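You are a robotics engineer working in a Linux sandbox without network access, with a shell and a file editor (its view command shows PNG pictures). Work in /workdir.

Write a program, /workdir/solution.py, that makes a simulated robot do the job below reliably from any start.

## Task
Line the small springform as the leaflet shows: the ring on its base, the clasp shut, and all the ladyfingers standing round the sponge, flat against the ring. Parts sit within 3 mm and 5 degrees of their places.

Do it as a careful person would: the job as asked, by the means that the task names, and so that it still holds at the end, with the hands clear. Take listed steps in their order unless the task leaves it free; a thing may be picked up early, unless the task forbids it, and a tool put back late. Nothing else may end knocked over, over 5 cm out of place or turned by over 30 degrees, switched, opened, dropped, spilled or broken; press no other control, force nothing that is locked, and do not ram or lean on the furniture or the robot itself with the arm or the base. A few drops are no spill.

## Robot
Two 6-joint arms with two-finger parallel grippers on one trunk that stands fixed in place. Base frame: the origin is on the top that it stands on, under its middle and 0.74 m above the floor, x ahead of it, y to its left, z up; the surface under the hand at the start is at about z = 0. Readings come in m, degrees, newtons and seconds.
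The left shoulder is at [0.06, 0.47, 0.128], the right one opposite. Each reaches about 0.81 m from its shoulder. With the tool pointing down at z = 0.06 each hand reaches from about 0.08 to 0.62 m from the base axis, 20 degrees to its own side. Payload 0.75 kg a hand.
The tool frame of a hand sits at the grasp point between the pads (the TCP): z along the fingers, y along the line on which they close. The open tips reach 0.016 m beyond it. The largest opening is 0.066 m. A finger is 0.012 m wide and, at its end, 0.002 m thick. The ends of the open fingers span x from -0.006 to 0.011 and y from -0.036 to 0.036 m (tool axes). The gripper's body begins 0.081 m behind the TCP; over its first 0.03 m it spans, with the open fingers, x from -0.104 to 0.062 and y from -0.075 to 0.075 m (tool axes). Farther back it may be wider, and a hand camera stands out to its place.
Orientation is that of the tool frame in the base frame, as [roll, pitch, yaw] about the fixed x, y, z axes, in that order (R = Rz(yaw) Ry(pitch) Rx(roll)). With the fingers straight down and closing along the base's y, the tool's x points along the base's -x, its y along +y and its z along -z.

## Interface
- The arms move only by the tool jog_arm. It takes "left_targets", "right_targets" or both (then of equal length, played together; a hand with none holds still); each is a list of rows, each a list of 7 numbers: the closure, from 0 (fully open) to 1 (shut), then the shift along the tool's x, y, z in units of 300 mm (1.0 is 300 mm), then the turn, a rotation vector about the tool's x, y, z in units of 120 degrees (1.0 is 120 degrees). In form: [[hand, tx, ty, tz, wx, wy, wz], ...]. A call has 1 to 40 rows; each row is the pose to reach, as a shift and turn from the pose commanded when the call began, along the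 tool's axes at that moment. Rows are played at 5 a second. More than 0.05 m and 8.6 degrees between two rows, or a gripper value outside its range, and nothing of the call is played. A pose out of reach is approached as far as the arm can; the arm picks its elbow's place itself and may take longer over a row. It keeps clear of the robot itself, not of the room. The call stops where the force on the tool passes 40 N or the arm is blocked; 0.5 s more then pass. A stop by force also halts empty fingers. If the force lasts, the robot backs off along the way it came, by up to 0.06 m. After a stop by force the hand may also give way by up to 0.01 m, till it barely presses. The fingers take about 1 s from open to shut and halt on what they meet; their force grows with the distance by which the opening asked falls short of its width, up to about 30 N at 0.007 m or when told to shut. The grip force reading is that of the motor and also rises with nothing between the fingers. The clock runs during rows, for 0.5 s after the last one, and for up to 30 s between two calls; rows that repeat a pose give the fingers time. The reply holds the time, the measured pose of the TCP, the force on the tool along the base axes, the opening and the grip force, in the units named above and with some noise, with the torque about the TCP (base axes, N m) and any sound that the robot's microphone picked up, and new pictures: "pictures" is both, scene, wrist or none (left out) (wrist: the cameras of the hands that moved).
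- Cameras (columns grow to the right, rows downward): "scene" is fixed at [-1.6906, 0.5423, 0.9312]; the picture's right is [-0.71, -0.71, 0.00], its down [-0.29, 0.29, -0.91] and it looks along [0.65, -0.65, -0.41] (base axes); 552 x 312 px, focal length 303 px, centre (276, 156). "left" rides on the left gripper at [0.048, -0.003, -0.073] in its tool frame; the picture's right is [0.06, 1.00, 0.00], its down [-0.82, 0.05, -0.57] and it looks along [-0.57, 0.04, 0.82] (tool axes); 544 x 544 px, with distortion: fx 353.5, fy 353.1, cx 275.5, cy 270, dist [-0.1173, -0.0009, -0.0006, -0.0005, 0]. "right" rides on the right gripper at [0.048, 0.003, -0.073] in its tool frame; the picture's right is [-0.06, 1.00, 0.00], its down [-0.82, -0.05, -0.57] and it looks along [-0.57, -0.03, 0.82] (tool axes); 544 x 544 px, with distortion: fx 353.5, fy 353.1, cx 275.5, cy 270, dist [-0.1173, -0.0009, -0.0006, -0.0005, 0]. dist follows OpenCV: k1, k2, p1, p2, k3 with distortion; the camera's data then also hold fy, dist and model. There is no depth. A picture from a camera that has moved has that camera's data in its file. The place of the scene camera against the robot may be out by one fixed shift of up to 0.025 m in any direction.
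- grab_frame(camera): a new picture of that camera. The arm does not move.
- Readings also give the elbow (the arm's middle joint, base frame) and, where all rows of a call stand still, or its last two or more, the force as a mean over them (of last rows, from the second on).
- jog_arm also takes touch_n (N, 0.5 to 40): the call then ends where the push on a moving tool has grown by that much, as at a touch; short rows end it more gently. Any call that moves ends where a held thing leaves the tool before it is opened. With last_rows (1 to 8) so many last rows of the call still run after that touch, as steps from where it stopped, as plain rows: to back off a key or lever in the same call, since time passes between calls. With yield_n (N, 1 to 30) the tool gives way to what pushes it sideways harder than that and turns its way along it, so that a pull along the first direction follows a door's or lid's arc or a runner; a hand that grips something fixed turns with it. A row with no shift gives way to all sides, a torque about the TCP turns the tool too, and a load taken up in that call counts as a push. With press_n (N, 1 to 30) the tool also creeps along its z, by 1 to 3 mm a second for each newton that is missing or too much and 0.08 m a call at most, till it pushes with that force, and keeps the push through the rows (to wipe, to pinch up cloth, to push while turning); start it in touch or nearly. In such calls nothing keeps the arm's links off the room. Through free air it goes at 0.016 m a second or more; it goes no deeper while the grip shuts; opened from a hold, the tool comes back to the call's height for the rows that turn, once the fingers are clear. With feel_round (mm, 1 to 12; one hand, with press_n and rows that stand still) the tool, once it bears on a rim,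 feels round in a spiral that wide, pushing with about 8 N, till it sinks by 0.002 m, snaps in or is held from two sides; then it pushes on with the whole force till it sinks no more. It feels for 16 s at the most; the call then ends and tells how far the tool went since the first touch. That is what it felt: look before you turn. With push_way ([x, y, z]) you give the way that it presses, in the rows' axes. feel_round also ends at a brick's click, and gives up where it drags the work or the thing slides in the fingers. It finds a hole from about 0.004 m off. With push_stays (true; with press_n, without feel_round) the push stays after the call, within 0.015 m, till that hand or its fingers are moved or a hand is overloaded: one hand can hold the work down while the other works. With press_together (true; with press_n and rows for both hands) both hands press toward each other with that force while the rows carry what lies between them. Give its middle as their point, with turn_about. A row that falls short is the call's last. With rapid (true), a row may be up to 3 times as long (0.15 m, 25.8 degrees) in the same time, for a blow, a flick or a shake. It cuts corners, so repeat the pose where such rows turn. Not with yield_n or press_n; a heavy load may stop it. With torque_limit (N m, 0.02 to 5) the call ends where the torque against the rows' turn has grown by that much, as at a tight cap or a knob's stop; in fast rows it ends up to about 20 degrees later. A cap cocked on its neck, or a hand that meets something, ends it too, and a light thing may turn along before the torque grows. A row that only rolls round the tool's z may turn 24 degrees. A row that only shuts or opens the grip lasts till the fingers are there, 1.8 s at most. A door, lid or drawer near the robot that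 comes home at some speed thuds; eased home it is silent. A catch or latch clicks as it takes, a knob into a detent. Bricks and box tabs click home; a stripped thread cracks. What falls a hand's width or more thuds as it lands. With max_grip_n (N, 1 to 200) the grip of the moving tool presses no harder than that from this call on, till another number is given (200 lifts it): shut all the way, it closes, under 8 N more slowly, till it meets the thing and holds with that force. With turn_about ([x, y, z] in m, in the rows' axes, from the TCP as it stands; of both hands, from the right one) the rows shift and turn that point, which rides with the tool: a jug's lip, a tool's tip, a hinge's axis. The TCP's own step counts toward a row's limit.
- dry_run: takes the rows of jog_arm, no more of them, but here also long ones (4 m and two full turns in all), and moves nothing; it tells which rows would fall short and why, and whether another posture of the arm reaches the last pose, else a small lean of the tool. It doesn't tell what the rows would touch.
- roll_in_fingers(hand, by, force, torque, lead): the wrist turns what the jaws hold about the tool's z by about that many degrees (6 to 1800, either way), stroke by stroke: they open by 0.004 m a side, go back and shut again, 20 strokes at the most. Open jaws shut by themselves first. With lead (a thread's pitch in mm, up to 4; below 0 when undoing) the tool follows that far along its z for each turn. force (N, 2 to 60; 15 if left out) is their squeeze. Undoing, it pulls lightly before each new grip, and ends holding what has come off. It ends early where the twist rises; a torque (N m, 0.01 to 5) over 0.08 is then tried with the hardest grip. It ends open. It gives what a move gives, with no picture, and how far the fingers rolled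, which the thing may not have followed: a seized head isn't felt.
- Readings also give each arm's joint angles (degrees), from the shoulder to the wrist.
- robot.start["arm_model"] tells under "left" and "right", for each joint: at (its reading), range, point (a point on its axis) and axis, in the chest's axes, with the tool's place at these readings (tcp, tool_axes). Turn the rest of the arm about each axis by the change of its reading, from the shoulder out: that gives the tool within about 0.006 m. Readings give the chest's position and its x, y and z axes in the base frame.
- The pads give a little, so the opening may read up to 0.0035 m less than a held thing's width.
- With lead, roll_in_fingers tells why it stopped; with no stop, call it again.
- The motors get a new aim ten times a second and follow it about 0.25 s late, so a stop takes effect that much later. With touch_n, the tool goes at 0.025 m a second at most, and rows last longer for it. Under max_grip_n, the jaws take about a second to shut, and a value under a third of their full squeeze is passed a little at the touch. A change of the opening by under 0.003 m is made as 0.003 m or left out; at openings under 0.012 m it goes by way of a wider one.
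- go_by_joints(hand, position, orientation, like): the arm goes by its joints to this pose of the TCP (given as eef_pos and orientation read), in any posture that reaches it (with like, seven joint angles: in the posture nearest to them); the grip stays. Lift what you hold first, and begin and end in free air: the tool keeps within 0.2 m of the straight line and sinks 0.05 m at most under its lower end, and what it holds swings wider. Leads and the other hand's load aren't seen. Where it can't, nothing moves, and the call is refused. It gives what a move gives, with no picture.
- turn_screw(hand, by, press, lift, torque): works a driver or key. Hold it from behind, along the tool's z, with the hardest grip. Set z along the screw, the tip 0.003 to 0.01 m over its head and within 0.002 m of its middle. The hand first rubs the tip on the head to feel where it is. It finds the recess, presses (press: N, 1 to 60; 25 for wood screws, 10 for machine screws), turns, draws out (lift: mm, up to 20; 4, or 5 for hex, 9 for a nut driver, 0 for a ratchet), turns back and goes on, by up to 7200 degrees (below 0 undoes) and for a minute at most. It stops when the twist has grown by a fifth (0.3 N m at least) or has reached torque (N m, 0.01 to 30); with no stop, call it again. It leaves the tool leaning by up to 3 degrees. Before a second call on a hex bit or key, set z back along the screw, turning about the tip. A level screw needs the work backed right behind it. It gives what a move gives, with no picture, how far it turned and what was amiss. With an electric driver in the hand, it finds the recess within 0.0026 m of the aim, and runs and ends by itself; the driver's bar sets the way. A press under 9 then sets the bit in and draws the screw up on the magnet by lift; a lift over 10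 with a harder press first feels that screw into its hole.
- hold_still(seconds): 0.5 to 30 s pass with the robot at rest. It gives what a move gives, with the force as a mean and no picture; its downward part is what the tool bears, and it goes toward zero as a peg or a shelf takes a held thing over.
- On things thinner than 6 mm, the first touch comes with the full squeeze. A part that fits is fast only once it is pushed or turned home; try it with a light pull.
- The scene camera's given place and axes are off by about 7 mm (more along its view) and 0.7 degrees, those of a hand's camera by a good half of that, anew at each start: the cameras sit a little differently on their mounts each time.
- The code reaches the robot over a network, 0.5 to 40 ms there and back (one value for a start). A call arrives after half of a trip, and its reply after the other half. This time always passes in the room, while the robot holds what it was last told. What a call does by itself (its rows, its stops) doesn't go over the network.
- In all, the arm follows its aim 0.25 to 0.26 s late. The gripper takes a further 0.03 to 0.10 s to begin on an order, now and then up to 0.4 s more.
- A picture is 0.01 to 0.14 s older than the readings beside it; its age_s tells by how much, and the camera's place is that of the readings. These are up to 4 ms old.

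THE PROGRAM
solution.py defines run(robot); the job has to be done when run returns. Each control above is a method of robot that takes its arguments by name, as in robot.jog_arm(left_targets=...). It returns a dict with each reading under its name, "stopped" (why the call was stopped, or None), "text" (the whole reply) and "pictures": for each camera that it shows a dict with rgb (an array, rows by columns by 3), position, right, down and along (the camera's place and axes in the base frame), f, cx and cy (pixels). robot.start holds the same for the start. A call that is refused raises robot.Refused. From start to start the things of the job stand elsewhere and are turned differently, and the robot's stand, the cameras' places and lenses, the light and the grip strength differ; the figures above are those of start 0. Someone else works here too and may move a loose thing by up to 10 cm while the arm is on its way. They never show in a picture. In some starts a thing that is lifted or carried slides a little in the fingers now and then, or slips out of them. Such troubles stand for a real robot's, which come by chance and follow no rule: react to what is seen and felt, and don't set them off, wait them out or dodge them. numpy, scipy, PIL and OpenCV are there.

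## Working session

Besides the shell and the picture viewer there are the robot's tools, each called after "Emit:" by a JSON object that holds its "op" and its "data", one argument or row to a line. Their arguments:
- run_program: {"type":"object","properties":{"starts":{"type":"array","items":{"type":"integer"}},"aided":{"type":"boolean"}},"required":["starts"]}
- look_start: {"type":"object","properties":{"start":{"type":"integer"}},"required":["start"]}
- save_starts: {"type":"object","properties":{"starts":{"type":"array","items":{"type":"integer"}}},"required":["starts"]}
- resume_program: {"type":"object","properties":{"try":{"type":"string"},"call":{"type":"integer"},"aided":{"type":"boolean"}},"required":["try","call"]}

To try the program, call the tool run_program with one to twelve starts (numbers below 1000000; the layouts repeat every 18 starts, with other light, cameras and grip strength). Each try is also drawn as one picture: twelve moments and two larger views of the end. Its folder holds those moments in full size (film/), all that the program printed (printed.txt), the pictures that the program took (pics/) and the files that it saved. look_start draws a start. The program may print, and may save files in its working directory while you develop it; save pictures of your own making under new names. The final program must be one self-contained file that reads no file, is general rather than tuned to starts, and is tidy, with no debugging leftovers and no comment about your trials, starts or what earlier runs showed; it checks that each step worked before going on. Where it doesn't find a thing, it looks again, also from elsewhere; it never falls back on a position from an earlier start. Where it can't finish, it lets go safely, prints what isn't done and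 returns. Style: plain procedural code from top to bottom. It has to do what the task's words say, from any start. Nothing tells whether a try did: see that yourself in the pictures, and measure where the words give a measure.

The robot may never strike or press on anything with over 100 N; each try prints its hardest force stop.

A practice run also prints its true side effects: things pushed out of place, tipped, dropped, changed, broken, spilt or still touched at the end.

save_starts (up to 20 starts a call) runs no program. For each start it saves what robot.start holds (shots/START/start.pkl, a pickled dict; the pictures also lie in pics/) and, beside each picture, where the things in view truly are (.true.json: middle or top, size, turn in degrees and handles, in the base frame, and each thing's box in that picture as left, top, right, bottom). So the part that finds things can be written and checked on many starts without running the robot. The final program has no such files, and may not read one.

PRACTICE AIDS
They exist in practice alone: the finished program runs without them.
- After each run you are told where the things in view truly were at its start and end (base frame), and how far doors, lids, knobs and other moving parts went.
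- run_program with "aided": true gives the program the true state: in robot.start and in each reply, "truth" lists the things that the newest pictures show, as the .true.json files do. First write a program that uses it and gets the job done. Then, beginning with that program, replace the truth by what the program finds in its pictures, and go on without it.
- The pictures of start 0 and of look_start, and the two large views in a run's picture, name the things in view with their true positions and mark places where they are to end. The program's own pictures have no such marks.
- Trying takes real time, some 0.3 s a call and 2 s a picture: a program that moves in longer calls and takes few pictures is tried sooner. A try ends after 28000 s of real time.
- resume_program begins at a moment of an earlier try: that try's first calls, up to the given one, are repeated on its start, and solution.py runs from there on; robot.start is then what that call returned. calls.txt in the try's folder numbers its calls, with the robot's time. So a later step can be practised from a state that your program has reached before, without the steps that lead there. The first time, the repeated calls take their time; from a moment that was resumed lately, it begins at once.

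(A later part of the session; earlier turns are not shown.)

Emit:
{"op": "run_program", "data": {
  "starts": [120,121,122,123,124,125,126,127,128,129]
}}

```text
start 120: the program ran to its end; ended at 471 s after 382 calls; force stops 0; side effects: none; picture: runs/045_start120/film.png
truly, at the start (base frame, m): small pan base middle [0.278, -0.035, 0.015], turned -132.0 degrees; small pan ring middle [0.354, 0.208, 0.026], turned -83.0 degrees; ladyfinger middle [0.334, -0.361, 0.052], turned -179.0 degrees; ladyfinger middle [0.334, -0.325, 0.052], turned -179.0 degrees; ladyfinger middle [0.333, -0.289, 0.052], turned -179.0 degrees; ladyfinger middle [0.332, -0.253, 0.052], turned -179.0 degrees; ladyfinger middle [0.331, -0.217, 0.052], turned -179.0 degrees; ladyfinger middle [0.331, -0.181, 0.052], turned -179.0 degrees; ladyfinger middle [0.278, -0.362, 0.052], turned -179.0 degrees; ladyfinger middle [0.278, -0.326, 0.052], turned -179.0 degrees; ladyfinger middle [0.277, -0.29, 0.052], turned -179.0 degrees; ladyfinger middle [0.276, -0.254, 0.052], turned -179.0 degrees; ladyfinger middle [0.275, -0.218, 0.052], turned -179.0 degrees; ladyfinger middle [0.275, -0.182, 0.052], turned -179.0 degrees; striped tea towel middle [0.37, -0.48, 0.023], its own corners [[0.37, -0.512, 0.001], [0.48, -0.42, 0.009], [0.367, -0.425, 0.039], [0.214, -0.569, 0.001]], 21% lying open; biscuit rack middle [0.305, -0.272, 0.015], turned -89.0 degrees
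truly, at the end (base frame, m): small pan base middle [0.176, -0.066, 0.015], turned -128.0 degrees; small pan ring middle [0.176, -0.065, 0.029], turned -131.0 degrees; ladyfinger middle [0.152, -0.115, 0.049], turned 153.0 degrees; ladyfinger middle [0.131, -0.097, 0.049], turned 124.0 degrees; ladyfinger middle [0.122, -0.069, 0.049], turned -86.0 degrees; ladyfinger middle [0.127, -0.042, 0.049], turned -116.0 degrees; ladyfinger middle [0.145, -0.02, 0.049], turned -146.0 degrees; ladyfinger middle [0.173, -0.011, 0.049], turned -176.0 degrees; ladyfinger middle [0.201, -0.017, 0.049], turned 155.0 degrees; ladyfinger middle [0.222, -0.034, 0.049], turned 125.0 degrees; ladyfinger middle [0.232, -0.061, 0.049], turned -86.0 degrees; ladyfinger middle [0.225, -0.089, 0.049], turned -116.0 degrees; ladyfinger middle [0.208, -0.111, 0.049], turned -146.0 degrees; ladyfinger middle [0.18, -0.12, 0.049], turned -176.0 degrees; small pan clasp middle [0.132, -0.009, 0.031], turned to 0.0 degrees (shut 0.0, open 90.0); biscuit rack middle [0.3, -0.275, 0.015], turned -88.0 degrees
truly, parts that move: small pan clasp turns from 0 (shut) to 90 (open) degrees: 90 at the start, -0 to 90 on the way, 0 at the end; cream bakery box lid flap turns from 90 (shut) to 0 (open) degrees: 0 at the start, 0 to 0 on the way, 0 at the end; cream bakery box lid turns from 90 (shut) to 0 (open) degrees: 0 at the start, 0 to 0 on the way, 0 at the end; cream bakery box right lid wing turns from 90 (shut) to 0 (open) degrees: 0 at the start, 0 to 0 on the way, 0 at the end; cream bakery box back wall turns from 90 (shut) to 0 (open) degrees: -0 at the start, -0 to -0 on the way, -0 at the end; cream bakery box right side turns from 90 (shut) to 0 (open) degrees: 0 at the start, 0 to 0 on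 the way, 0 at the end; cream bakery box left side turns from 90 (shut) to 0 (open) degrees: 0 at the start, 0 to 0 on the way, 0 at the end
Trouble: ladyfinger 3 is not at its place
The springform is lined.

start 121: the program ran to its end; ended at 467 s after 393 calls; force stops 0; side effects: none; picture: runs/045_start121/film.png
truly, at the start (base frame, m): small pan base middle [0.287, 0.147, 0.015], turned -97.0 degrees; small pan ring middle [0.331, 0.391, 0.026], turned -114.0 degrees; ladyfinger middle [0.309, -0.295, 0.052], turned 174.0 degrees; ladyfinger middle [0.313, -0.259, 0.052], turned 174.0 degrees; ladyfinger middle [0.317, -0.223, 0.052], turned 174.0 degrees; ladyfinger middle [0.321, -0.188, 0.052], turned 174.0 degrees; ladyfinger middle [0.325, -0.152, 0.052], turned 174.0 degrees; ladyfinger middle [0.329, -0.116, 0.052], turned 174.0 degrees; ladyfinger middle [0.254, -0.289, 0.052], turned 174.0 degrees; ladyfinger middle [0.258, -0.253, 0.052], turned 174.0 degrees; ladyfinger middle [0.261, -0.217, 0.052], turned 174.0 degrees; ladyfinger middle [0.265, -0.181, 0.052], turned 174.0 degrees; ladyfinger middle [0.269, -0.146, 0.052], turned 174.0 degrees; ladyfinger middle [0.273, -0.11, 0.052], turned 174.0 degrees; springform leaflet middle [0.538, 0.034, 0.133], turned -106.0 degrees; biscuit rack middle [0.291, -0.202, 0.015], turned -96.0 degrees
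truly, at the end (base frame, m): small pan base middle [0.159, -0.089, 0.015], turned -95.0 degrees; small pan ring middle [0.158, -0.088, 0.029], turned -124.0 degrees; ladyfinger middle [0.14, -0.14, 0.049], turned 160.0 degrees; ladyfinger middle [0.117, -0.125, 0.049], turned 129.0 degrees; ladyfinger middle [0.105, -0.099, 0.049], turned -81.0 degrees; ladyfinger middle [0.107, -0.07, 0.049], turned -111.0 degrees; ladyfinger middle [0.124, -0.048, 0.049], turned -140.0 degrees; ladyfinger middle [0.149, -0.036, 0.049], turned -170.0 degrees; ladyfinger middle [0.178, -0.039, 0.049], turned 159.0 degrees; ladyfinger middle [0.2, -0.055, 0.049], turned 130.0 degrees; ladyfinger middle [0.211, -0.08, 0.049], turned 100.0 degrees; ladyfinger middle [0.21, -0.107, 0.049], turned -110.0 degrees; ladyfinger middle [0.195, -0.13, 0.049], turned -140.0 degrees; ladyfinger middle [0.169, -0.143, 0.049], turned -170.0 degrees; small pan clasp middle [0.108, -0.038, 0.031], turned to 0.0 degrees (shut 0.0, open 90.0); biscuit rack middle [0.283, -0.214, 0.015], turned -96.0 degrees
truly, parts that move: small pan clasp turns from 0 (shut) to 90 (open) degrees: 90 at the start, -0 to 90 on the way, 0 at the end
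Trouble: the ring has been moved
The springform is lined.

start 122: the program ran to its end; ended at 526 s after 446 calls; force stops 0; side effects: none; picture: runs/045_start122/film.png
truly, at the start (base frame, m): small pan base middle [0.291, 0.027, 0.015], turned 145.0 degrees; small pan ring middle [0.223, 0.345, 0.026], turned -74.0 degrees; ladyfinger middle [0.437, -0.281, 0.052], turned -154.0 degrees; ladyfinger middle [0.421, -0.248, 0.052], turned -154.0 degrees; ladyfinger middle [0.406, -0.216, 0.052], turned -154.0 degrees; ladyfinger middle [0.39, -0.184, 0.052], turned -154.0 degrees; ladyfinger middle [0.374, -0.151, 0.052], turned -154.0 degrees; ladyfinger middle [0.358, -0.119, 0.052], turned -154.0 degrees; ladyfinger middle [0.387, -0.305, 0.052], turned -154.0 degrees; ladyfinger middle [0.371, -0.273, 0.052], turned -154.0 degrees; ladyfinger middle [0.355, -0.241, 0.052], turned -154.0 degrees; ladyfinger middle [0.339, -0.208, 0.052], turned -154.0 degrees; ladyfinger middle [0.324, -0.176, 0.052], turned -154.0 degrees; ladyfinger middle [0.308, -0.144, 0.052], turned -154.0 degrees; striped tea towel middle [0.37, -0.43, 0.023], its own corners [[0.37, -0.462, 0.001], [0.48, -0.37, 0.009], [0.367, -0.375, 0.039], [0.214, -0.519, 0.001]], 21% lying open; biscuit rack middle [0.373, -0.212, 0.015], turned -64.0 degrees
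truly, at the end (base frame, m): small pan base middle [0.184, -0.07, 0.015], turned 149.0 degrees; small pan ring middle [0.184, -0.068, 0.029], turned -148.0 degrees; ladyfinger middle [0.146, -0.11, 0.049], turned 137.0 degrees; ladyfinger middle [0.132, -0.085, 0.049], turned 106.0 degrees; ladyfinger middle [0.131, -0.058, 0.049], turned -105.0 degrees; ladyfinger middle [0.143, -0.032, 0.049], turned -134.0 degrees; ladyfinger middle [0.168, -0.017, 0.049], turned -162.0 degrees; ladyfinger middle [0.196, -0.016, 0.049], turned 166.0 degrees; ladyfinger middle [0.221, -0.029, 0.049], turned 135.0 degrees; ladyfinger middle [0.236, -0.053, 0.049], turned 106.0 degrees; ladyfinger middle [0.238, -0.082, 0.049], turned -104.0 degrees; ladyfinger middle [0.224, -0.107, 0.049], turned -133.0 degrees; ladyfinger middle [0.2, -0.122, 0.049], turned -162.0 degrees; ladyfinger middle [0.172, -0.123, 0.049], turned 167.0 degrees; small pan clasp middle [0.158, -0.002, 0.031], turned to 0.0 degrees (shut 0.0, open 90.0); biscuit rack middle [0.371, -0.213, 0.015], turned -64.0 degrees
truly, parts that move: small pan clasp turns from 0 (shut) to 90 (open) degrees: 90 at the start, -0 to 90 on the way, 0 at the end; cream bakery box right lid wing turns from 90 (shut) to 0 (open) degrees: 0 at the start, 0 to 0 on the way, 0 at the end; cream bakery box lid flap turns from 90 (shut) to 0 (open) degrees: 0 at the start, 0 to 0 on the way, 0 at the end; cream bakery box lid turns from 90 (shut) to 0 (open) degrees: 0 at the start, 0 to 0 on the way, 0 at the end; cream bakery box back wall turns from 90 (shut) to 0 (open) degrees: -0 at the start, -0 to -0 on the way, -0 at the end; cream bakery box right side turns from 90 (shut) to 0 (open) degrees: 0 at the start, 0 to 0 on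 the way, 0 at the end
Trouble: the ring has been moved
Trouble: ladyfinger 3 is not at its place
Trouble: ladyfinger 3 is not at its place
Trouble: ladyfinger 8 is not at its place
The springform is lined.

start 123: the program ran to its end; ended at 429 s after 356 calls; force stops 0; side effects: none; picture: runs/045_start123/film.png
truly, at the start (base frame, m): small pan base middle [0.318, 0.032, 0.015], turned -147.0 degrees; small pan ring middle [0.272, 0.42, 0.026], turned -170.0 degrees; ladyfinger middle [0.342, -0.31, 0.052], turned 174.0 degrees; ladyfinger middle [0.346, -0.274, 0.052], turned 174.0 degrees; ladyfinger middle [0.35, -0.238, 0.052], turned 174.0 degrees; ladyfinger middle [0.353, -0.203, 0.052], turned 174.0 degrees; ladyfinger middle [0.357, -0.167, 0.052], turned 174.0 degrees; ladyfinger middle [0.361, -0.131, 0.052], turned 174.0 degrees; ladyfinger middle [0.286, -0.304, 0.052], turned 174.0 degrees; ladyfinger middle [0.29, -0.268, 0.052], turned 174.0 degrees; ladyfinger middle [0.294, -0.233, 0.052], turned 174.0 degrees; ladyfinger middle [0.298, -0.197, 0.052], turned 174.0 degrees; ladyfinger middle [0.301, -0.161, 0.052], turned 174.0 degrees; ladyfinger middle [0.305, -0.125, 0.052], turned 174.0 degrees; striped tea towel middle [0.37, -0.43, 0.023], its own corners [[0.37, -0.462, 0.001], [0.48, -0.37, 0.009], [0.367, -0.375, 0.039], [0.214, -0.519, 0.001]], 21% lying open; biscuit rack middle [0.324, -0.218, 0.015], turned -96.0 degrees
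truly, at the end (base frame, m): small pan base middle [0.184, -0.072, 0.015], turned -140.0 degrees; small pan ring middle [0.183, -0.071, 0.029], turned -123.0 degrees; ladyfinger middle [0.167, -0.124, 0.049], turned 161.0 degrees; ladyfinger middle [0.144, -0.108, 0.049], turned 131.0 degrees; ladyfinger middle [0.13, -0.082, 0.049], turned 102.0 degrees; ladyfinger middle [0.131, -0.055, 0.049], turned -109.0 degrees; ladyfinger middle [0.146, -0.031, 0.049], turned -138.0 degrees; ladyfinger middle [0.172, -0.017, 0.049], turned -169.0 degrees; ladyfinger middle [0.201, -0.019, 0.049], turned 161.0 degrees; ladyfinger middle [0.225, -0.035, 0.049], turned 131.0 degrees; ladyfinger middle [0.238, -0.06, 0.049], turned 102.0 degrees; ladyfinger middle [0.236, -0.089, 0.049], turned -109.0 degrees; ladyfinger middle [0.219, -0.113, 0.049], turned -139.0 degrees; ladyfinger middle [0.195, -0.125, 0.049], turned -168.0 degrees; small pan clasp middle [0.132, -0.022, 0.031], turned to 0.0 degrees (shut 0.0, open 90.0); biscuit rack middle [0.317, -0.225, 0.015], turned -96.0 degrees
truly, parts that move: small pan clasp turns from 0 (shut) to 90 (open) degrees: 90 at the start, -0 to 90 on the way, 0 at the end
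The springform is lined.

start 124: the program ran to its end; ended at 481 s after 386 calls; force stops 0; side effects: none; picture: runs/045_start124/film.png
truly, at the start (base frame, m): small pan base middle [0.29, 0.042, 0.015], turned -177.0 degrees; small pan ring middle [0.306, 0.253, 0.026], turned -46.0 degrees; ladyfinger middle [0.402, -0.403, 0.052], turned -168.0 degrees; ladyfinger middle [0.395, -0.368, 0.052], turned -168.0 degrees; ladyfinger middle [0.388, -0.333, 0.052], turned -168.0 degrees; ladyfinger middle [0.38, -0.298, 0.052], turned -168.0 degrees; ladyfinger middle [0.373, -0.262, 0.052], turned -168.0 degrees; ladyfinger middle [0.366, -0.227, 0.052], turned -168.0 degrees; ladyfinger middle [0.347, -0.415, 0.052], turned -168.0 degrees; ladyfinger middle [0.34, -0.379, 0.052], turned -168.0 degrees; ladyfinger middle [0.333, -0.344, 0.052], turned -168.0 degrees; ladyfinger middle [0.325, -0.309, 0.052], turned -168.0 degrees; ladyfinger middle [0.318, -0.274, 0.052], turned -168.0 degrees; ladyfinger middle [0.311, -0.238, 0.052], turned -168.0 degrees; biscuit rack middle [0.357, -0.321, 0.015], turned -78.0 degrees; striped tea towel middle [0.37, -0.53, 0.023], its own corners [[0.37, -0.562, 0.001], [0.48, -0.47, 0.009], [0.367, -0.475, 0.039], [0.214, -0.619, 0.001]], 21% lying open
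truly, at the end (base frame, m): small pan base middle [0.211, -0.077, 0.015], turned -173.0 degrees; small pan ring middle [0.211, -0.077, 0.029], turned -132.0 degrees; ladyfinger middle [0.186, -0.125, 0.049], turned 153.0 degrees; ladyfinger middle [0.164, -0.107, 0.049], turned 123.0 degrees; ladyfinger middle [0.155, -0.08, 0.049], turned -88.0 degrees; ladyfinger middle [0.162, -0.053, 0.049], turned -118.0 degrees; ladyfinger middle [0.182, -0.03, 0.049], turned -146.0 degrees; ladyfinger middle [0.208, -0.022, 0.049], turned -176.0 degrees; ladyfinger middle [0.238, -0.028, 0.049], turned 153.0 degrees; ladyfinger middle [0.258, -0.047, 0.049], turned 122.0 degrees; ladyfinger middle [0.265, -0.075, 0.049], turned -88.0 degrees; ladyfinger middle [0.259, -0.104, 0.049], turned -117.0 degrees; ladyfinger middle [0.241, -0.123, 0.049], turned -146.0 degrees; ladyfinger middle [0.215, -0.132, 0.049], turned -177.0 degrees; small pan clasp middle [0.168, -0.02, 0.031], turned to 0.0 degrees (shut 0.0, open 90.0); biscuit rack middle [0.351, -0.324, 0.015], turned -78.0 degrees
truly, parts that move: small pan clasp turns from 0 (shut) to 90 (open) degrees: 90 at the start, -0 to 90 on the way, 0 at the end; cream bakery box right side turns from 90 (shut) to 0 (open) degrees: 0 at the start, 0 to 0 on the way, 0 at the end; cream bakery box right lid wing turns from 90 (shut) to 0 (open) degrees: 0 at the start, 0 to 0 on the way, 0 at the end; cream bakery box right front ear turns from 90 (shut) to 0 (open) degrees: -0 at the start, -0 to -0 on the way, -0 at the end
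The springform is lined.

start 125: the program ran to its end; ended at 608 s after 512 calls; force stops 0; side effects: none; picture: runs/045_start125/film.png
truly, at the start (base frame, m): small pan base middle [0.348, 0.061, 0.015], turned 143.0 degrees; small pan ring middle [0.324, 0.339, 0.026], turned -127.0 degrees; ladyfinger middle [0.308, -0.292, 0.052], turned 167.0 degrees; ladyfinger middle [0.316, -0.257, 0.052], turned 167.0 degrees; ladyfinger middle [0.324, -0.222, 0.052], turned 167.0 degrees; ladyfinger middle [0.332, -0.187, 0.052], turned 167.0 degrees; ladyfinger middle [0.34, -0.152, 0.052], turned 167.0 degrees; ladyfinger middle [0.348, -0.117, 0.052], turned 167.0 degrees; ladyfinger middle [0.253, -0.28, 0.052], turned 167.0 degrees; ladyfinger middle [0.261, -0.244, 0.052], turned 167.0 degrees; ladyfinger middle [0.269, -0.209, 0.052], turned 167.0 degrees; ladyfinger middle [0.278, -0.174, 0.052], turned 167.0 degrees; ladyfinger middle [0.286, -0.139, 0.052], turned 167.0 degrees; ladyfinger middle [0.294, -0.104, 0.052], turned 167.0 degrees; striped tea towel middle [0.37, -0.43, 0.023], its own corners [[0.37, -0.462, 0.001], [0.48, -0.37, 0.009], [0.367, -0.375, 0.039], [0.214, -0.519, 0.001]], 21% lying open; biscuit rack middle [0.301, -0.198, 0.015], turned -103.0 degrees
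truly, at the end (base frame, m): small pan base middle [0.17, -0.079, 0.015], turned 146.0 degrees; small pan ring middle [0.169, -0.078, 0.029], turned -122.0 degrees; ladyfinger middle [0.154, -0.131, 0.049], turned 164.0 degrees; ladyfinger middle [0.131, -0.116, 0.049], turned 135.0 degrees; ladyfinger middle [0.117, -0.091, 0.049], turned 104.0 degrees; ladyfinger middle [0.118, -0.064, 0.049], turned -107.0 degrees; ladyfinger middle [0.133, -0.038, 0.049], turned -139.0 degrees; ladyfinger middle [0.157, -0.025, 0.049], turned -167.0 degrees; ladyfinger middle [0.187, -0.026, 0.049], turned 163.0 degrees; ladyfinger middle [0.211, -0.042, 0.049], turned 133.0 degrees; ladyfinger middle [0.224, -0.067, 0.049], turned 102.0 degrees; ladyfinger middle [0.223, -0.096, 0.049], turned -106.0 degrees; ladyfinger middle [0.209, -0.119, 0.049], turned -137.0 degrees; ladyfinger middle [0.183, -0.132, 0.049], turned -167.0 degrees; small pan clasp middle [0.116, -0.031, 0.031], turned to 0.0 degrees (shut 0.0, open 90.0); biscuit rack middle [0.293, -0.212, 0.015], turned -102.0 degrees
truly, parts that move: small pan clasp turns from 0 (shut) to 90 (open) degrees: 90 at the start, -0 to 90 on the way, 0 at the end; cream bakery box right lid wing turns from 90 (shut) to 0 (open) degrees: 0 at the start, 0 to 0 on the way, 0 at the end; cream bakery box lid flap turns from 90 (shut) to 0 (open) degrees: 0 at the start, 0 to 0 on the way, 0 at the end; cream bakery box lid turns from 90 (shut) to 0 (open) degrees: 0 at the start, 0 to 0 on the way, 0 at the end; cream bakery box right back ear turns from 90 (shut) to 0 (open) degrees: 0 at the start, 0 to 0 on the way, 0 at the end; cream bakery box left lid wing turns from 90 (shut) to 0 (open) degrees: 0 at the start,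 0 to 0 on the way, 0 at the end
Trouble: ladyfinger 3 is not at its place
Trouble: ladyfinger 3 is not at its place
Trouble: ladyfinger 11 is not at its place
Trouble: ladyfingers had shifted and were set again
Trouble: ladyfingers had shifted and were set again
The springform is lined.

start 126: the program ran to its end; ended at 602 s after 507 calls; force stops 0; side effects: none; picture: runs/045_start126/film.png
truly, at the start (base frame, m): small pan base middle [0.344, 0.09, 0.015], turned -75.0 degrees; small pan ring middle [0.309, 0.411, 0.026], turned -70.0 degrees; ladyfinger middle [0.356, -0.295, 0.052], turned -180.0 degrees; ladyfinger middle [0.356, -0.259, 0.052], turned -180.0 degrees; ladyfinger middle [0.356, -0.223, 0.052], turned -180.0 degrees; ladyfinger middle [0.356, -0.187, 0.052], turned -180.0 degrees; ladyfinger middle [0.356, -0.151, 0.052], turned -180.0 degrees; ladyfinger middle [0.356, -0.115, 0.052], turned -180.0 degrees; ladyfinger middle [0.3, -0.295, 0.052], turned -180.0 degrees; ladyfinger middle [0.3, -0.259, 0.052], turned -180.0 degrees; ladyfinger middle [0.3, -0.223, 0.052], turned -180.0 degrees; ladyfinger middle [0.3, -0.187, 0.052], turned -180.0 degrees; ladyfinger middle [0.3, -0.151, 0.052], turned -180.0 degrees; ladyfinger middle [0.3, -0.115, 0.052], turned -180.0 degrees; springform leaflet middle [0.562, 0.089, 0.133], turned -90.0 degrees; biscuit rack middle [0.328, -0.205, 0.015], turned -90.0 degrees
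truly, at the end (base frame, m): small pan base middle [0.162, -0.088, 0.015], turned -69.0 degrees; small pan ring middle [0.162, -0.088, 0.029], turned -121.0 degrees; ladyfinger middle [0.147, -0.142, 0.049], turned 163.0 degrees; ladyfinger middle [0.121, -0.125, 0.049], turned 133.0 degrees; ladyfinger middle [0.109, -0.1, 0.049], turned 103.0 degrees; ladyfinger middle [0.109, -0.073, 0.049], turned -107.0 degrees; ladyfinger middle [0.124, -0.049, 0.049], turned -137.0 degrees; ladyfinger middle [0.148, -0.035, 0.049], turned -168.0 degrees; ladyfinger middle [0.176, -0.035, 0.049], turned 164.0 degrees; ladyfinger middle [0.202, -0.05, 0.049], turned 134.0 degrees; ladyfinger middle [0.216, -0.075, 0.049], turned 103.0 degrees; ladyfinger middle [0.215, -0.103, 0.049], turned -107.0 degrees; ladyfinger middle [0.201, -0.128, 0.049], turned -137.0 degrees; ladyfinger middle [0.175, -0.142, 0.049], turned -165.0 degrees; small pan clasp middle [0.109, -0.041, 0.031], turned to 0.0 degrees (shut 0.0, open 90.0); biscuit rack middle [0.324, -0.21, 0.015], turned -91.0 degrees
truly, parts that move: small pan clasp turns from 0 (shut) to 90 (open) degrees: 90 at the start, -0 to 90 on the way, 0 at the end
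Trouble: ladyfinger 6 is not at its place
Trouble: ladyfinger 12 is not at its place
Trouble: ladyfingers had shifted and were set again
The springform is lined.

start 127: the program ran to its end; ended at 476 s after 381 calls; force stops 0; side effects: none; picture: runs/045_start127/film.png
truly, at the start (base frame, m): small pan base middle [0.268, -0.04, 0.015], turned -171.0 degrees; small pan ring middle [0.251, 0.347, 0.026], turned -60.0 degrees; ladyfinger middle [0.324, -0.356, 0.052], turned 169.0 degrees; ladyfinger middle [0.331, -0.321, 0.052], turned 169.0 degrees; ladyfinger middle [0.338, -0.285, 0.052], turned 169.0 degrees; ladyfinger middle [0.344, -0.25, 0.052], turned 169.0 degrees; ladyfinger middle [0.351, -0.215, 0.052], turned 169.0 degrees; ladyfinger middle [0.358, -0.179, 0.052], turned 169.0 degrees; ladyfinger middle [0.269, -0.346, 0.052], turned 169.0 degrees; ladyfinger middle [0.276, -0.31, 0.052], turned 169.0 degrees; ladyfinger middle [0.283, -0.275, 0.052], turned 169.0 degrees; ladyfinger middle [0.289, -0.24, 0.052], turned 169.0 degrees; ladyfinger middle [0.296, -0.204, 0.052], turned 169.0 degrees; ladyfinger middle [0.303, -0.169, 0.052], turned 169.0 degrees; springform leaflet middle [0.534, -0.09, 0.133], turned -93.0 degrees; striped tea towel middle [0.37, -0.48, 0.023], its own corners [[0.37, -0.512, 0.001], [0.48, -0.42, 0.009], [0.367, -0.425, 0.039], [0.214, -0.569, 0.001]], 21% lying open
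truly, at the end (base frame, m): small pan base middle [0.2, -0.082, 0.015], turned -166.0 degrees; small pan ring middle [0.2, -0.081, 0.029], turned -137.0 degrees; ladyfinger middle [0.172, -0.128, 0.049], turned 147.0 degrees; ladyfinger middle [0.152, -0.108, 0.049], turned 117.0 degrees; ladyfinger middle [0.145, -0.08, 0.049], turned -94.0 degrees; ladyfinger middle [0.153, -0.053, 0.049], turned -123.0 degrees; ladyfinger middle [0.174, -0.033, 0.049], turned -152.0 degrees; ladyfinger middle [0.204, -0.027, 0.049], turned 177.0 degrees; ladyfinger middle [0.23, -0.036, 0.049], turned 147.0 degrees; ladyfinger middle [0.249, -0.057, 0.049], turned 117.0 degrees; ladyfinger middle [0.254, -0.085, 0.049], turned -93.0 degrees; ladyfinger middle [0.247, -0.112, 0.049], turned -122.0 degrees; ladyfinger middle [0.226, -0.13, 0.049], turned -152.0 degrees; ladyfinger middle [0.199, -0.137, 0.049], turned 178.0 degrees; small pan clasp middle [0.163, -0.021, 0.031], turned to 0.0 degrees (shut 0.0, open 90.0); biscuit rack middle [0.304, -0.272, 0.015], turned -101.0 degrees
truly, parts that move: small pan clasp turns from 0 (shut) to 90 (open) degrees: 90 at the start, -0 to 90 on the way, 0 at the end
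The springform is lined.

start 128: the program ran to its end; ended at 506 s after 429 calls; force stops 0; side effects: none; picture: runs/045_start128/film.png
truly, at the start (base frame, m): small pan base middle [0.329, 0.025, 0.015], turned 135.0 degrees; small pan ring middle [0.371, 0.248, 0.026], turned -91.0 degrees; ladyfinger middle [0.407, -0.296, 0.052], turned -167.0 degrees; ladyfinger middle [0.399, -0.261, 0.052], turned -167.0 degrees; ladyfinger middle [0.391, -0.226, 0.052], turned -167.0 degrees; ladyfinger middle [0.383, -0.191, 0.052], turned -167.0 degrees; ladyfinger middle [0.376, -0.156, 0.052], turned -167.0 degrees; ladyfinger middle [0.368, -0.121, 0.052], turned -167.0 degrees; ladyfinger middle [0.352, -0.308, 0.052], turned -167.0 degrees; ladyfinger middle [0.344, -0.273, 0.052], turned -167.0 degrees; ladyfinger middle [0.336, -0.238, 0.052], turned -167.0 degrees; ladyfinger middle [0.329, -0.203, 0.052], turned -167.0 degrees; ladyfinger middle [0.321, -0.168, 0.052], turned -167.0 degrees; ladyfinger middle [0.313, -0.133, 0.052], turned -167.0 degrees; biscuit rack middle [0.36, -0.215, 0.015], turned -77.0 degrees; striped tea towel middle [0.37, -0.43, 0.023], its own corners [[0.37, -0.462, 0.001], [0.48, -0.37, 0.009], [0.367, -0.375, 0.039], [0.214, -0.519, 0.001]], 21% lying open
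truly, at the end (base frame, m): small pan base middle [0.182, -0.07, 0.015], turned 136.0 degrees; small pan ring middle [0.181, -0.07, 0.029], turned -122.0 degrees; ladyfinger middle [0.166, -0.122, 0.049], turned 162.0 degrees; ladyfinger middle [0.142, -0.107, 0.049], turned 131.0 degrees; ladyfinger middle [0.128, -0.082, 0.049], turned 101.0 degrees; ladyfinger middle [0.13, -0.053, 0.049], turned -108.0 degrees; ladyfinger middle [0.146, -0.029, 0.049], turned -138.0 degrees; ladyfinger middle [0.171, -0.017, 0.049], turned -167.0 degrees; ladyfinger middle [0.199, -0.018, 0.049], turned 163.0 degrees; ladyfinger middle [0.223, -0.033, 0.049], turned 132.0 degrees; ladyfinger middle [0.235, -0.059, 0.049], turned 102.0 degrees; ladyfinger middle [0.234, -0.087, 0.049], turned -108.0 degrees; ladyfinger middle [0.22, -0.11, 0.049], turned -137.0 degrees; ladyfinger middle [0.195, -0.124, 0.049], turned -167.0 degrees; small pan clasp middle [0.129, -0.022, 0.031], turned to 0.0 degrees (shut 0.0, open 90.0); biscuit rack middle [0.356, -0.219, 0.015], turned -76.0 degrees
truly, parts that move: small pan clasp turns from 0 (shut) to 90 (open) degrees: 90 at the start, -0 to 90 on the way, 0 at the end; cream bakery box lid flap turns from 90 (shut) to 0 (open) degrees: 0 at the start, 0 to 0 on the way, 0 at the end; cream bakery box right lid wing turns from 90 (shut) to 0 (open) degrees: 0 at the start, 0 to 0 on the way, 0 at the end; cream bakery box lid turns from 90 (shut) to 0 (open) degrees: 0 at the start, 0 to 0 on the way, 0 at the end; cream bakery box back wall turns from 90 (shut) to 0 (open) degrees: -0 at the start, -0 to -0 on the way, -0 at the end; cream bakery box right side turns from 90 (shut) to 0 (open) degrees: 0 at the start, 0 to 0 on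 the way, 0 at the end
Trouble: ladyfinger 10 is not at its place
Trouble: ladyfinger 10 is not at its place
The springform is lined.

start 129: the program ran to its end; ended at 536 s after 453 calls; force stops 0; side effects: none; picture: runs/045_start129/film.png
truly, at the start (base frame, m): small pan base middle [0.336, 0.051, 0.015], turned 41.0 degrees; small pan ring middle [0.41, 0.354, 0.026], turned -72.0 degrees; ladyfinger middle [0.355, -0.304, 0.052], turned -178.0 degrees; ladyfinger middle [0.353, -0.268, 0.052], turned -178.0 degrees; ladyfinger middle [0.352, -0.232, 0.052], turned -178.0 degrees; ladyfinger middle [0.35, -0.196, 0.052], turned -178.0 degrees; ladyfinger middle [0.349, -0.16, 0.052], turned -178.0 degrees; ladyfinger middle [0.347, -0.124, 0.052], turned -178.0 degrees; ladyfinger middle [0.299, -0.306, 0.052], turned -178.0 degrees; ladyfinger middle [0.297, -0.27, 0.052], turned -178.0 degrees; ladyfinger middle [0.296, -0.234, 0.052], turned -178.0 degrees; ladyfinger middle [0.294, -0.198, 0.052], turned -178.0 degrees; ladyfinger middle [0.293, -0.162, 0.052], turned -178.0 degrees; ladyfinger middle [0.291, -0.126, 0.052], turned -178.0 degrees; biscuit rack middle [0.323, -0.215, 0.015], turned -88.0 degrees; springform leaflet middle [0.574, -0.019, 0.133], turned -94.0 degrees
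truly, at the end (base frame, m): small pan base middle [0.161, -0.079, 0.015], turned 43.0 degrees; small pan ring middle [0.161, -0.08, 0.029], turned -128.0 degrees; ladyfinger middle [0.139, -0.129, 0.049], turned 156.0 degrees; ladyfinger middle [0.118, -0.111, 0.049], turned 125.0 degrees; ladyfinger middle [0.107, -0.084, 0.049], turned -84.0 degrees; ladyfinger middle [0.111, -0.057, 0.049], turned -113.0 degrees; ladyfinger middle [0.129, -0.035, 0.049], turned -142.0 degrees; ladyfinger middle [0.155, -0.024, 0.049], turned -172.0 degrees; ladyfinger middle [0.184, -0.03, 0.049], turned 157.0 degrees; ladyfinger middle [0.205, -0.046, 0.049], turned 126.0 degrees; ladyfinger middle [0.217, -0.073, 0.049], turned -83.0 degrees; ladyfinger middle [0.212, -0.1, 0.049], turned -114.0 degrees; ladyfinger middle [0.195, -0.123, 0.049], turned -143.0 degrees; ladyfinger middle [0.168, -0.135, 0.049], turned -173.0 degrees; small pan clasp middle [0.114, -0.026, 0.031], turned to 0.0 degrees (shut 0.0, open 90.0); biscuit rack middle [0.32, -0.22, 0.015], turned -87.0 degrees
truly, parts that move: small pan clasp turns from 0 (shut) to 90 (open) degrees: 90 at the start, -0 to 90 on the way, 0 at the end; cream bakery box right lid wing turns from 90 (shut) to 0 (open) degrees: 0 at the start, 0 to 0 on the way, 0 at the end; cream bakery box right back ear turns from 90 (shut) to 0 (open) degrees: 0 at the start, 0 to 0 on the way, 0 at the end; cream bakery box right side turns from 90 (shut) to 0 (open) degrees: 0 at the start, 0 to 0 on the way, 0 at the end
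Trouble: ladyfinger 11 is not at its place
Trouble: ladyfinger 11 is not at its place
Trouble: ladyfinger 11 is not at its place
Trouble: ladyfinger 12 is not at its place
The springform is lined.
```

```bash
cd /workdir/dev && cat > r045.txt <<'EOF'
120 176 -66 176 -65 -131|152 -115 153,131 -97 124,122 -69 -86,127 -42 -116,145 -20 -146,173 -11 -176,201 -17 155,222 -34 125,232 -61 -86,225 -89 -116,208 -111 -146,180 -120 -176
121 159 -89 158 -88 -124|140 -140 160,117 -125 129,105 -99 -81,107 -70 -111,124 -48 -140,149 -36 -170,178 -39 159,200 -55 130,211 -80 100,210 -107 -110,195 -130 -140,169 -143 -170
122 184 -70 184 -68 -148|146 -110 137,132 -85 106,131 -58 -105,143 -32 -134,168 -17 -162,196 -16 166,221 -29 135,236 -53 106,238 -82 -104,224 -107 -133,200 -122 -162,172 -123 167
123 184 -72 183 -71 -123|167 -124 161,144 -108 131,130 -82 102,131 -55 -109,146 -31 -138,172 -17 -169,201 -19 161,225 -35 131,238 -60 102,236 -89 -109,219 -113 -139,195 -125 -168
124 211 -77 211 -77 -132|186 -125 153,164 -107 123,155 -80 -88,162 -53 -118,182 -30 -146,208 -22 -176,238 -28 153,258 -47 122,265 -75 -88,259 -104 -117,241 -123 -146,215 -132 -177
125 170 -79 169 -78 -122|154 -131 164,131 -116 135,117 -91 104,118 -64 -107,133 -38 -139,157 -25 -167,187 -26 163,211 -42 133,224 -67 102,223 -96 -106,209 -119 -137,183 -132 -167
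126 162 -88 162 -88 -121|147 -142 163,121 -125 133,109 -100 103,109 -73 -107,124 -49 -137,148 -35 -168,176 -35 164,202 -50 134,216 -75 103,215 -103 -107,201 -128 -137,175 -142 -165
127 200 -82 200 -81 -137|172 -128 147,152 -108 117,145 -80 -94,153 -53 -123,174 -33 -152,204 -27 177,230 -36 147,249 -57 117,254 -85 -93,247 -112 -122,226 -130 -152,199 -137 178
128 182 -70 181 -70 -122|166 -122 162,142 -107 131,128 -82 101,130 -53 -108,146 -29 -138,171 -17 -167,199 -18 163,223 -33 132,235 -59 102,234 -87 -108,220 -110 -137,195 -124 -167
129 161 -79 161 -80 -128|139 -129 156,118 -111 125,107 -84 -84,111 -57 -113,129 -35 -142,155 -24 -172,184 -30 157,205 -46 126,217 -73 -83,212 -100 -114,195 -123 -143,168 -135 -173
EOF
cat fin.py; python3 fin.py r045.txt; cmp /workdir/solution.py ../runs/045_start129/solution.py && echo same
```

```text
"""fin.py file: lines 'start bx by rx ry ryaw | x y yaw, ...' (mm, degrees), copied from the replies"""
import sys,numpy as np
w=lambda a,m:(a+m/2)%m-m/2
for l in open(sys.argv[1]):
    h,b=l.split('|'); s,bx,by,rx,ry,yaw=map(float,h.split()); P=np.array([list(map(float,x.split())) for x in b.split(',')]); o=[]
    for c in ((bx,by),(rx,ry)):
        d=P[:,:2]-c; az=np.degrees(np.arctan2(d[:,1],d[:,0])); slot=az-w(az-yaw-15,30)
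        e=np.linalg.norm(d-55.2*np.c_[np.cos(np.radians(slot)),np.sin(np.radians(slot))],axis=1); r=np.hypot(*d.T)
        o.append('r %.1f..%.1f max %.1f'%(r.min(),r.max(),e.max()))
    print(int(s),'n',len(set(np.round(w(slot,360)).astype(int))),'| vs base',o[0],'| vs ring',o[1],'| yaw %.0f'%np.abs(w(P[:,2]-slot-90,180)).max(),'| ring off %.1f'%np.hypot(bx-rx,by-ry))
120 n 12 | vs base r 54.1..56.2 max 1.5 | vs ring r 54.1..56.1 max 1.8 | yaw 1 | ring off 1.0
121 n 12 | vs base r 52.8..55.4 max 2.7 | vs ring r 52.5..56.1 max 3.8 | yaw 2 | ring off 1.4
122 n 12 | vs base r 54.1..55.9 max 1.4 | vs ring r 53.4..56.6 max 2.5 | yaw 2 | ring off 2.0
123 n 12 | vs base r 53.8..56.3 max 1.9 | vs ring r 53.8..56.1 max 2.0 | yaw 1 | ring off 1.4
124 n 12 | vs base r 54.0..56.1 max 2.3 | vs ring r 54.0..56.1 max 2.3 | yaw 1 | ring off 0.0
125 n 12 | vs base r 53.8..55.9 max 1.5 | vs ring r 52.9..57.3 max 2.8 | yaw 2 | ring off 1.4
126 n 12 | vs base r 54.3..56.0 max 1.9 | vs ring r 54.3..56.0 max 1.9 | yaw 2 | ring off 0.0
127 n 12 | vs base r 53.9..55.8 max 2.1 | vs ring r 54.1..56.3 max 2.4 | yaw 2 | ring off 1.0
128 n 12 | vs base r 54.1..55.5 max 1.8 | vs ring r 53.8..56.0 max 2.7 | yaw 2 | ring off 1.0
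129 n 12 | vs base r 53.6..56.4 max 2.3 | vs ring r 53.0..56.4 max 2.8 | yaw 2 | ring off 1.0
same
```

```bash
cd /workdir && ls runs/045_start120 && python3 -c "
import cv2, numpy as np
ims=[]
for s in range(120,130):
    im=cv2.imread(f'runs/045_start{s}/film.png')
    c=cv2.resize(im[605:855,825:1075],(375,375),interpolation=cv2.INTER_CUBIC)
    cv2.putText(c,str(s),(5,25),0,0.8,(0,0,255),2)
    ims.append(c)
cv2.imwrite('dev/ends045.png',np.vstack([np.hstack(ims[:5]),np.hstack(ims[5:])]))
"; for s in 120 121 122 123 124 125 126 127 128 129; do echo "== $s"; cat runs/045_start$s/printed.txt; done
```

```text
calls.txt
film
film.png
pics
printed.txt
solution.py
== 120
Trouble: ladyfinger 3 is not at its place
The springform is lined.
== 121
Trouble: the ring has been moved
The springform is lined.
== 122
Trouble: the ring has been moved
Trouble: ladyfinger 3 is not at its place
Trouble: ladyfinger 3 is not at its place
Trouble: ladyfinger 8 is not at its place
The springform is lined.
== 123
The springform is lined.
== 124
The springform is lined.
== 125
Trouble: ladyfinger 3 is not at its place
Trouble: ladyfinger 3 is not at its place
Trouble: ladyfinger 11 is not at its place
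Trouble: ladyfingers had shifted and were set again
Trouble: ladyfingers had shifted and were set again
The springform is lined.
== 126
Trouble: ladyfinger 6 is not at its place
Trouble: ladyfinger 12 is not at its place
Trouble: ladyfingers had shifted and were set again
The springform is lined.
== 127
The springform is lined.
== 128
Trouble: ladyfinger 10 is not at its place
Trouble: ladyfinger 10 is not at its place
The springform is lined.
== 129
Trouble: ladyfinger 11 is not at its place
Trouble: ladyfinger 11 is not at its place
Trouble: ladyfinger 11 is not at its place
Trouble: ladyfinger 12 is not at its place
The springform is lined.
```

View /workdir/dev/ends045.png

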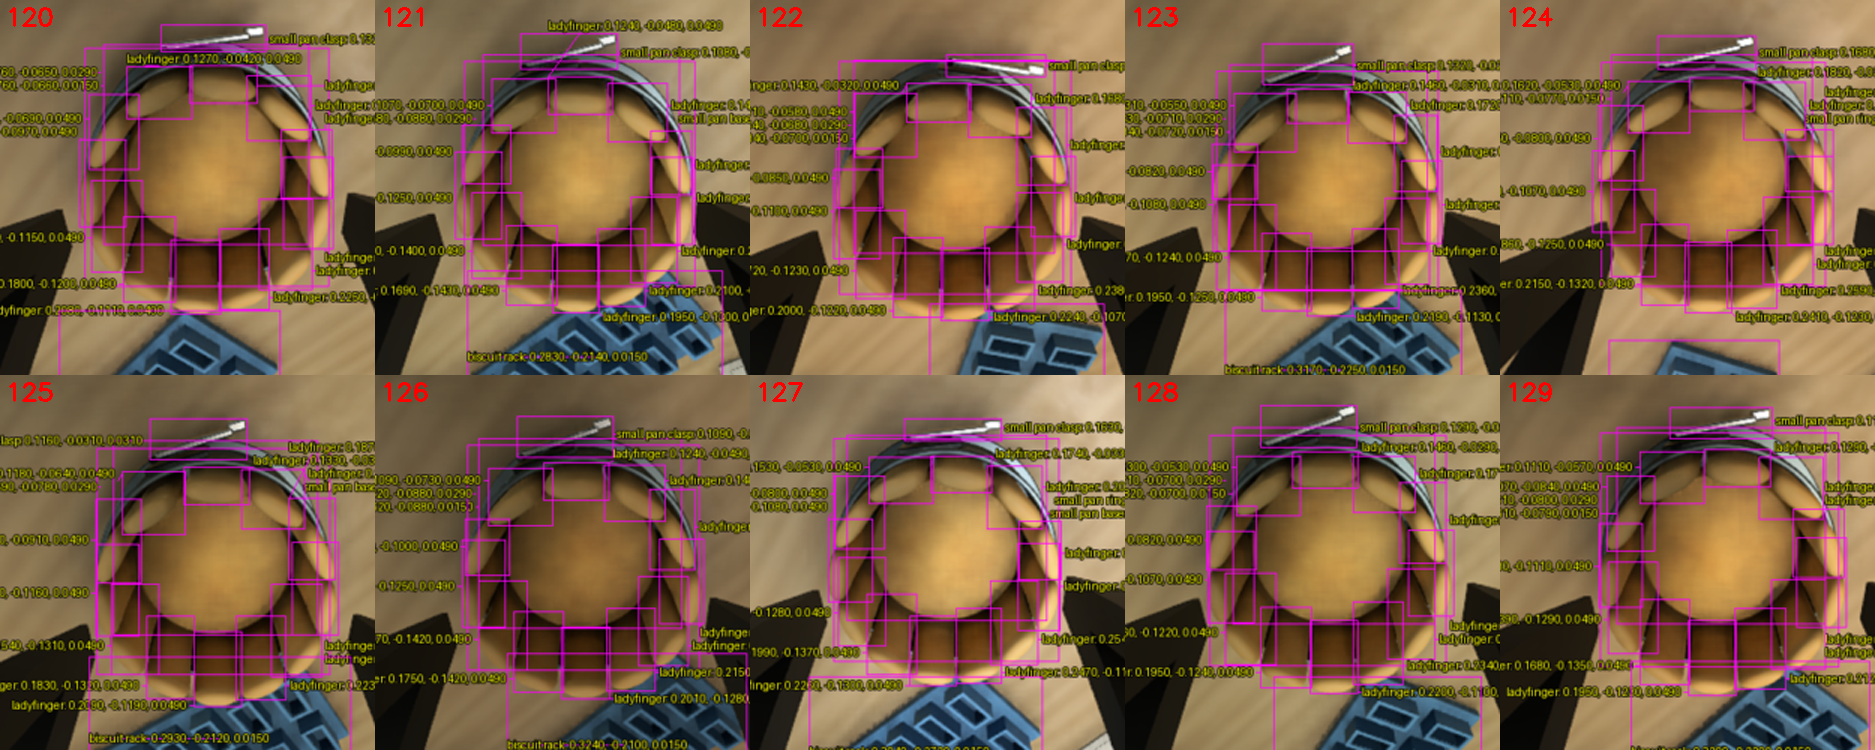

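```bash
cd /workdir && python3 -m pyflakes solution.py 2>&1 | head; grep -n -i -E "truth|open\(|imwrite|pickle|debug|trial|start [0-9]" solution.py | head; wc -l solution.py; tail -60 solution.py
```

```text
python3.13: No module named pyflakes
1632 solution.py


def back_off(robot):
    """After a mishap, note what has slipped out, free the fingers of what they should not hold, and lift them."""
    for hand in HANDS:
        spread[INDEX[hand], INDEX[hand]] += (0.1 * ARM_SIGMA) ** 2
        if held_by(hand):
            play(robot, hand, [aim[hand]] * 3)
            if not still_holds(hand):
                lose(held_by(hand))
        if not held_by(hand) and opening[hand] < 18:
            grip(robot, hand, width[hand] + 12)
        rise(robot, hand, safe_height(hand))
        if near_post(hand, tool_pose(hand)):
            move(robot, hand, flat(*(60 * unit((shoulder(hand) - spot(hand))[:2]))) @ tool_pose(hand))


def let_go(robot):
    """Put what a hand still holds back where it came from."""
    if held_by("left"):
        put_ring_back(robot)
    if held_by("right"):
        put_on_rack(robot, held_by("right"))


def persist(robot, step, *details):
    """Take a step, several times if need be, and tell whether it has worked."""
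    for _ in range(6):
        try:
            back_off(robot)
            step(robot, *details)
            return True
        except (Trouble, robot.Refused) as trouble:
            print("Trouble:", trouble)
    return False


def line_pan(robot):
    """Take the steps in their order, and tell what is not done."""
    if not persist(robot, set_ring_on_base):
        return "the ring is not on the base, its clasp is open and the pan is not lined"
    if not persist(robot, shut_clasp):
        return "the clasp is not shut and the pan is not lined"
    if not persist(robot, ready_pan):
        return "the pan is not lined"
    for name in BISCUITS * 2:
        if parent[name] != "ring" and not persist(robot, place_biscuit, name) and not persist(robot, let_go):
            return "the pan is only partly lined"
    tidy = persist(robot, tidy_lining)
    missing = len(BISCUITS) - len(standing_in("ring"))
    if missing:
        return "%d of the ladyfingers are not in the pan" % missing
    return None if tidy else "not all the ladyfingers stand at their places"


def run(robot):
    wake_up(robot)
    undone = line_pan(robot)
    persist(robot, let_go)
    print("Not done: %s." % undone if undone else "The springform is lined.")
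```

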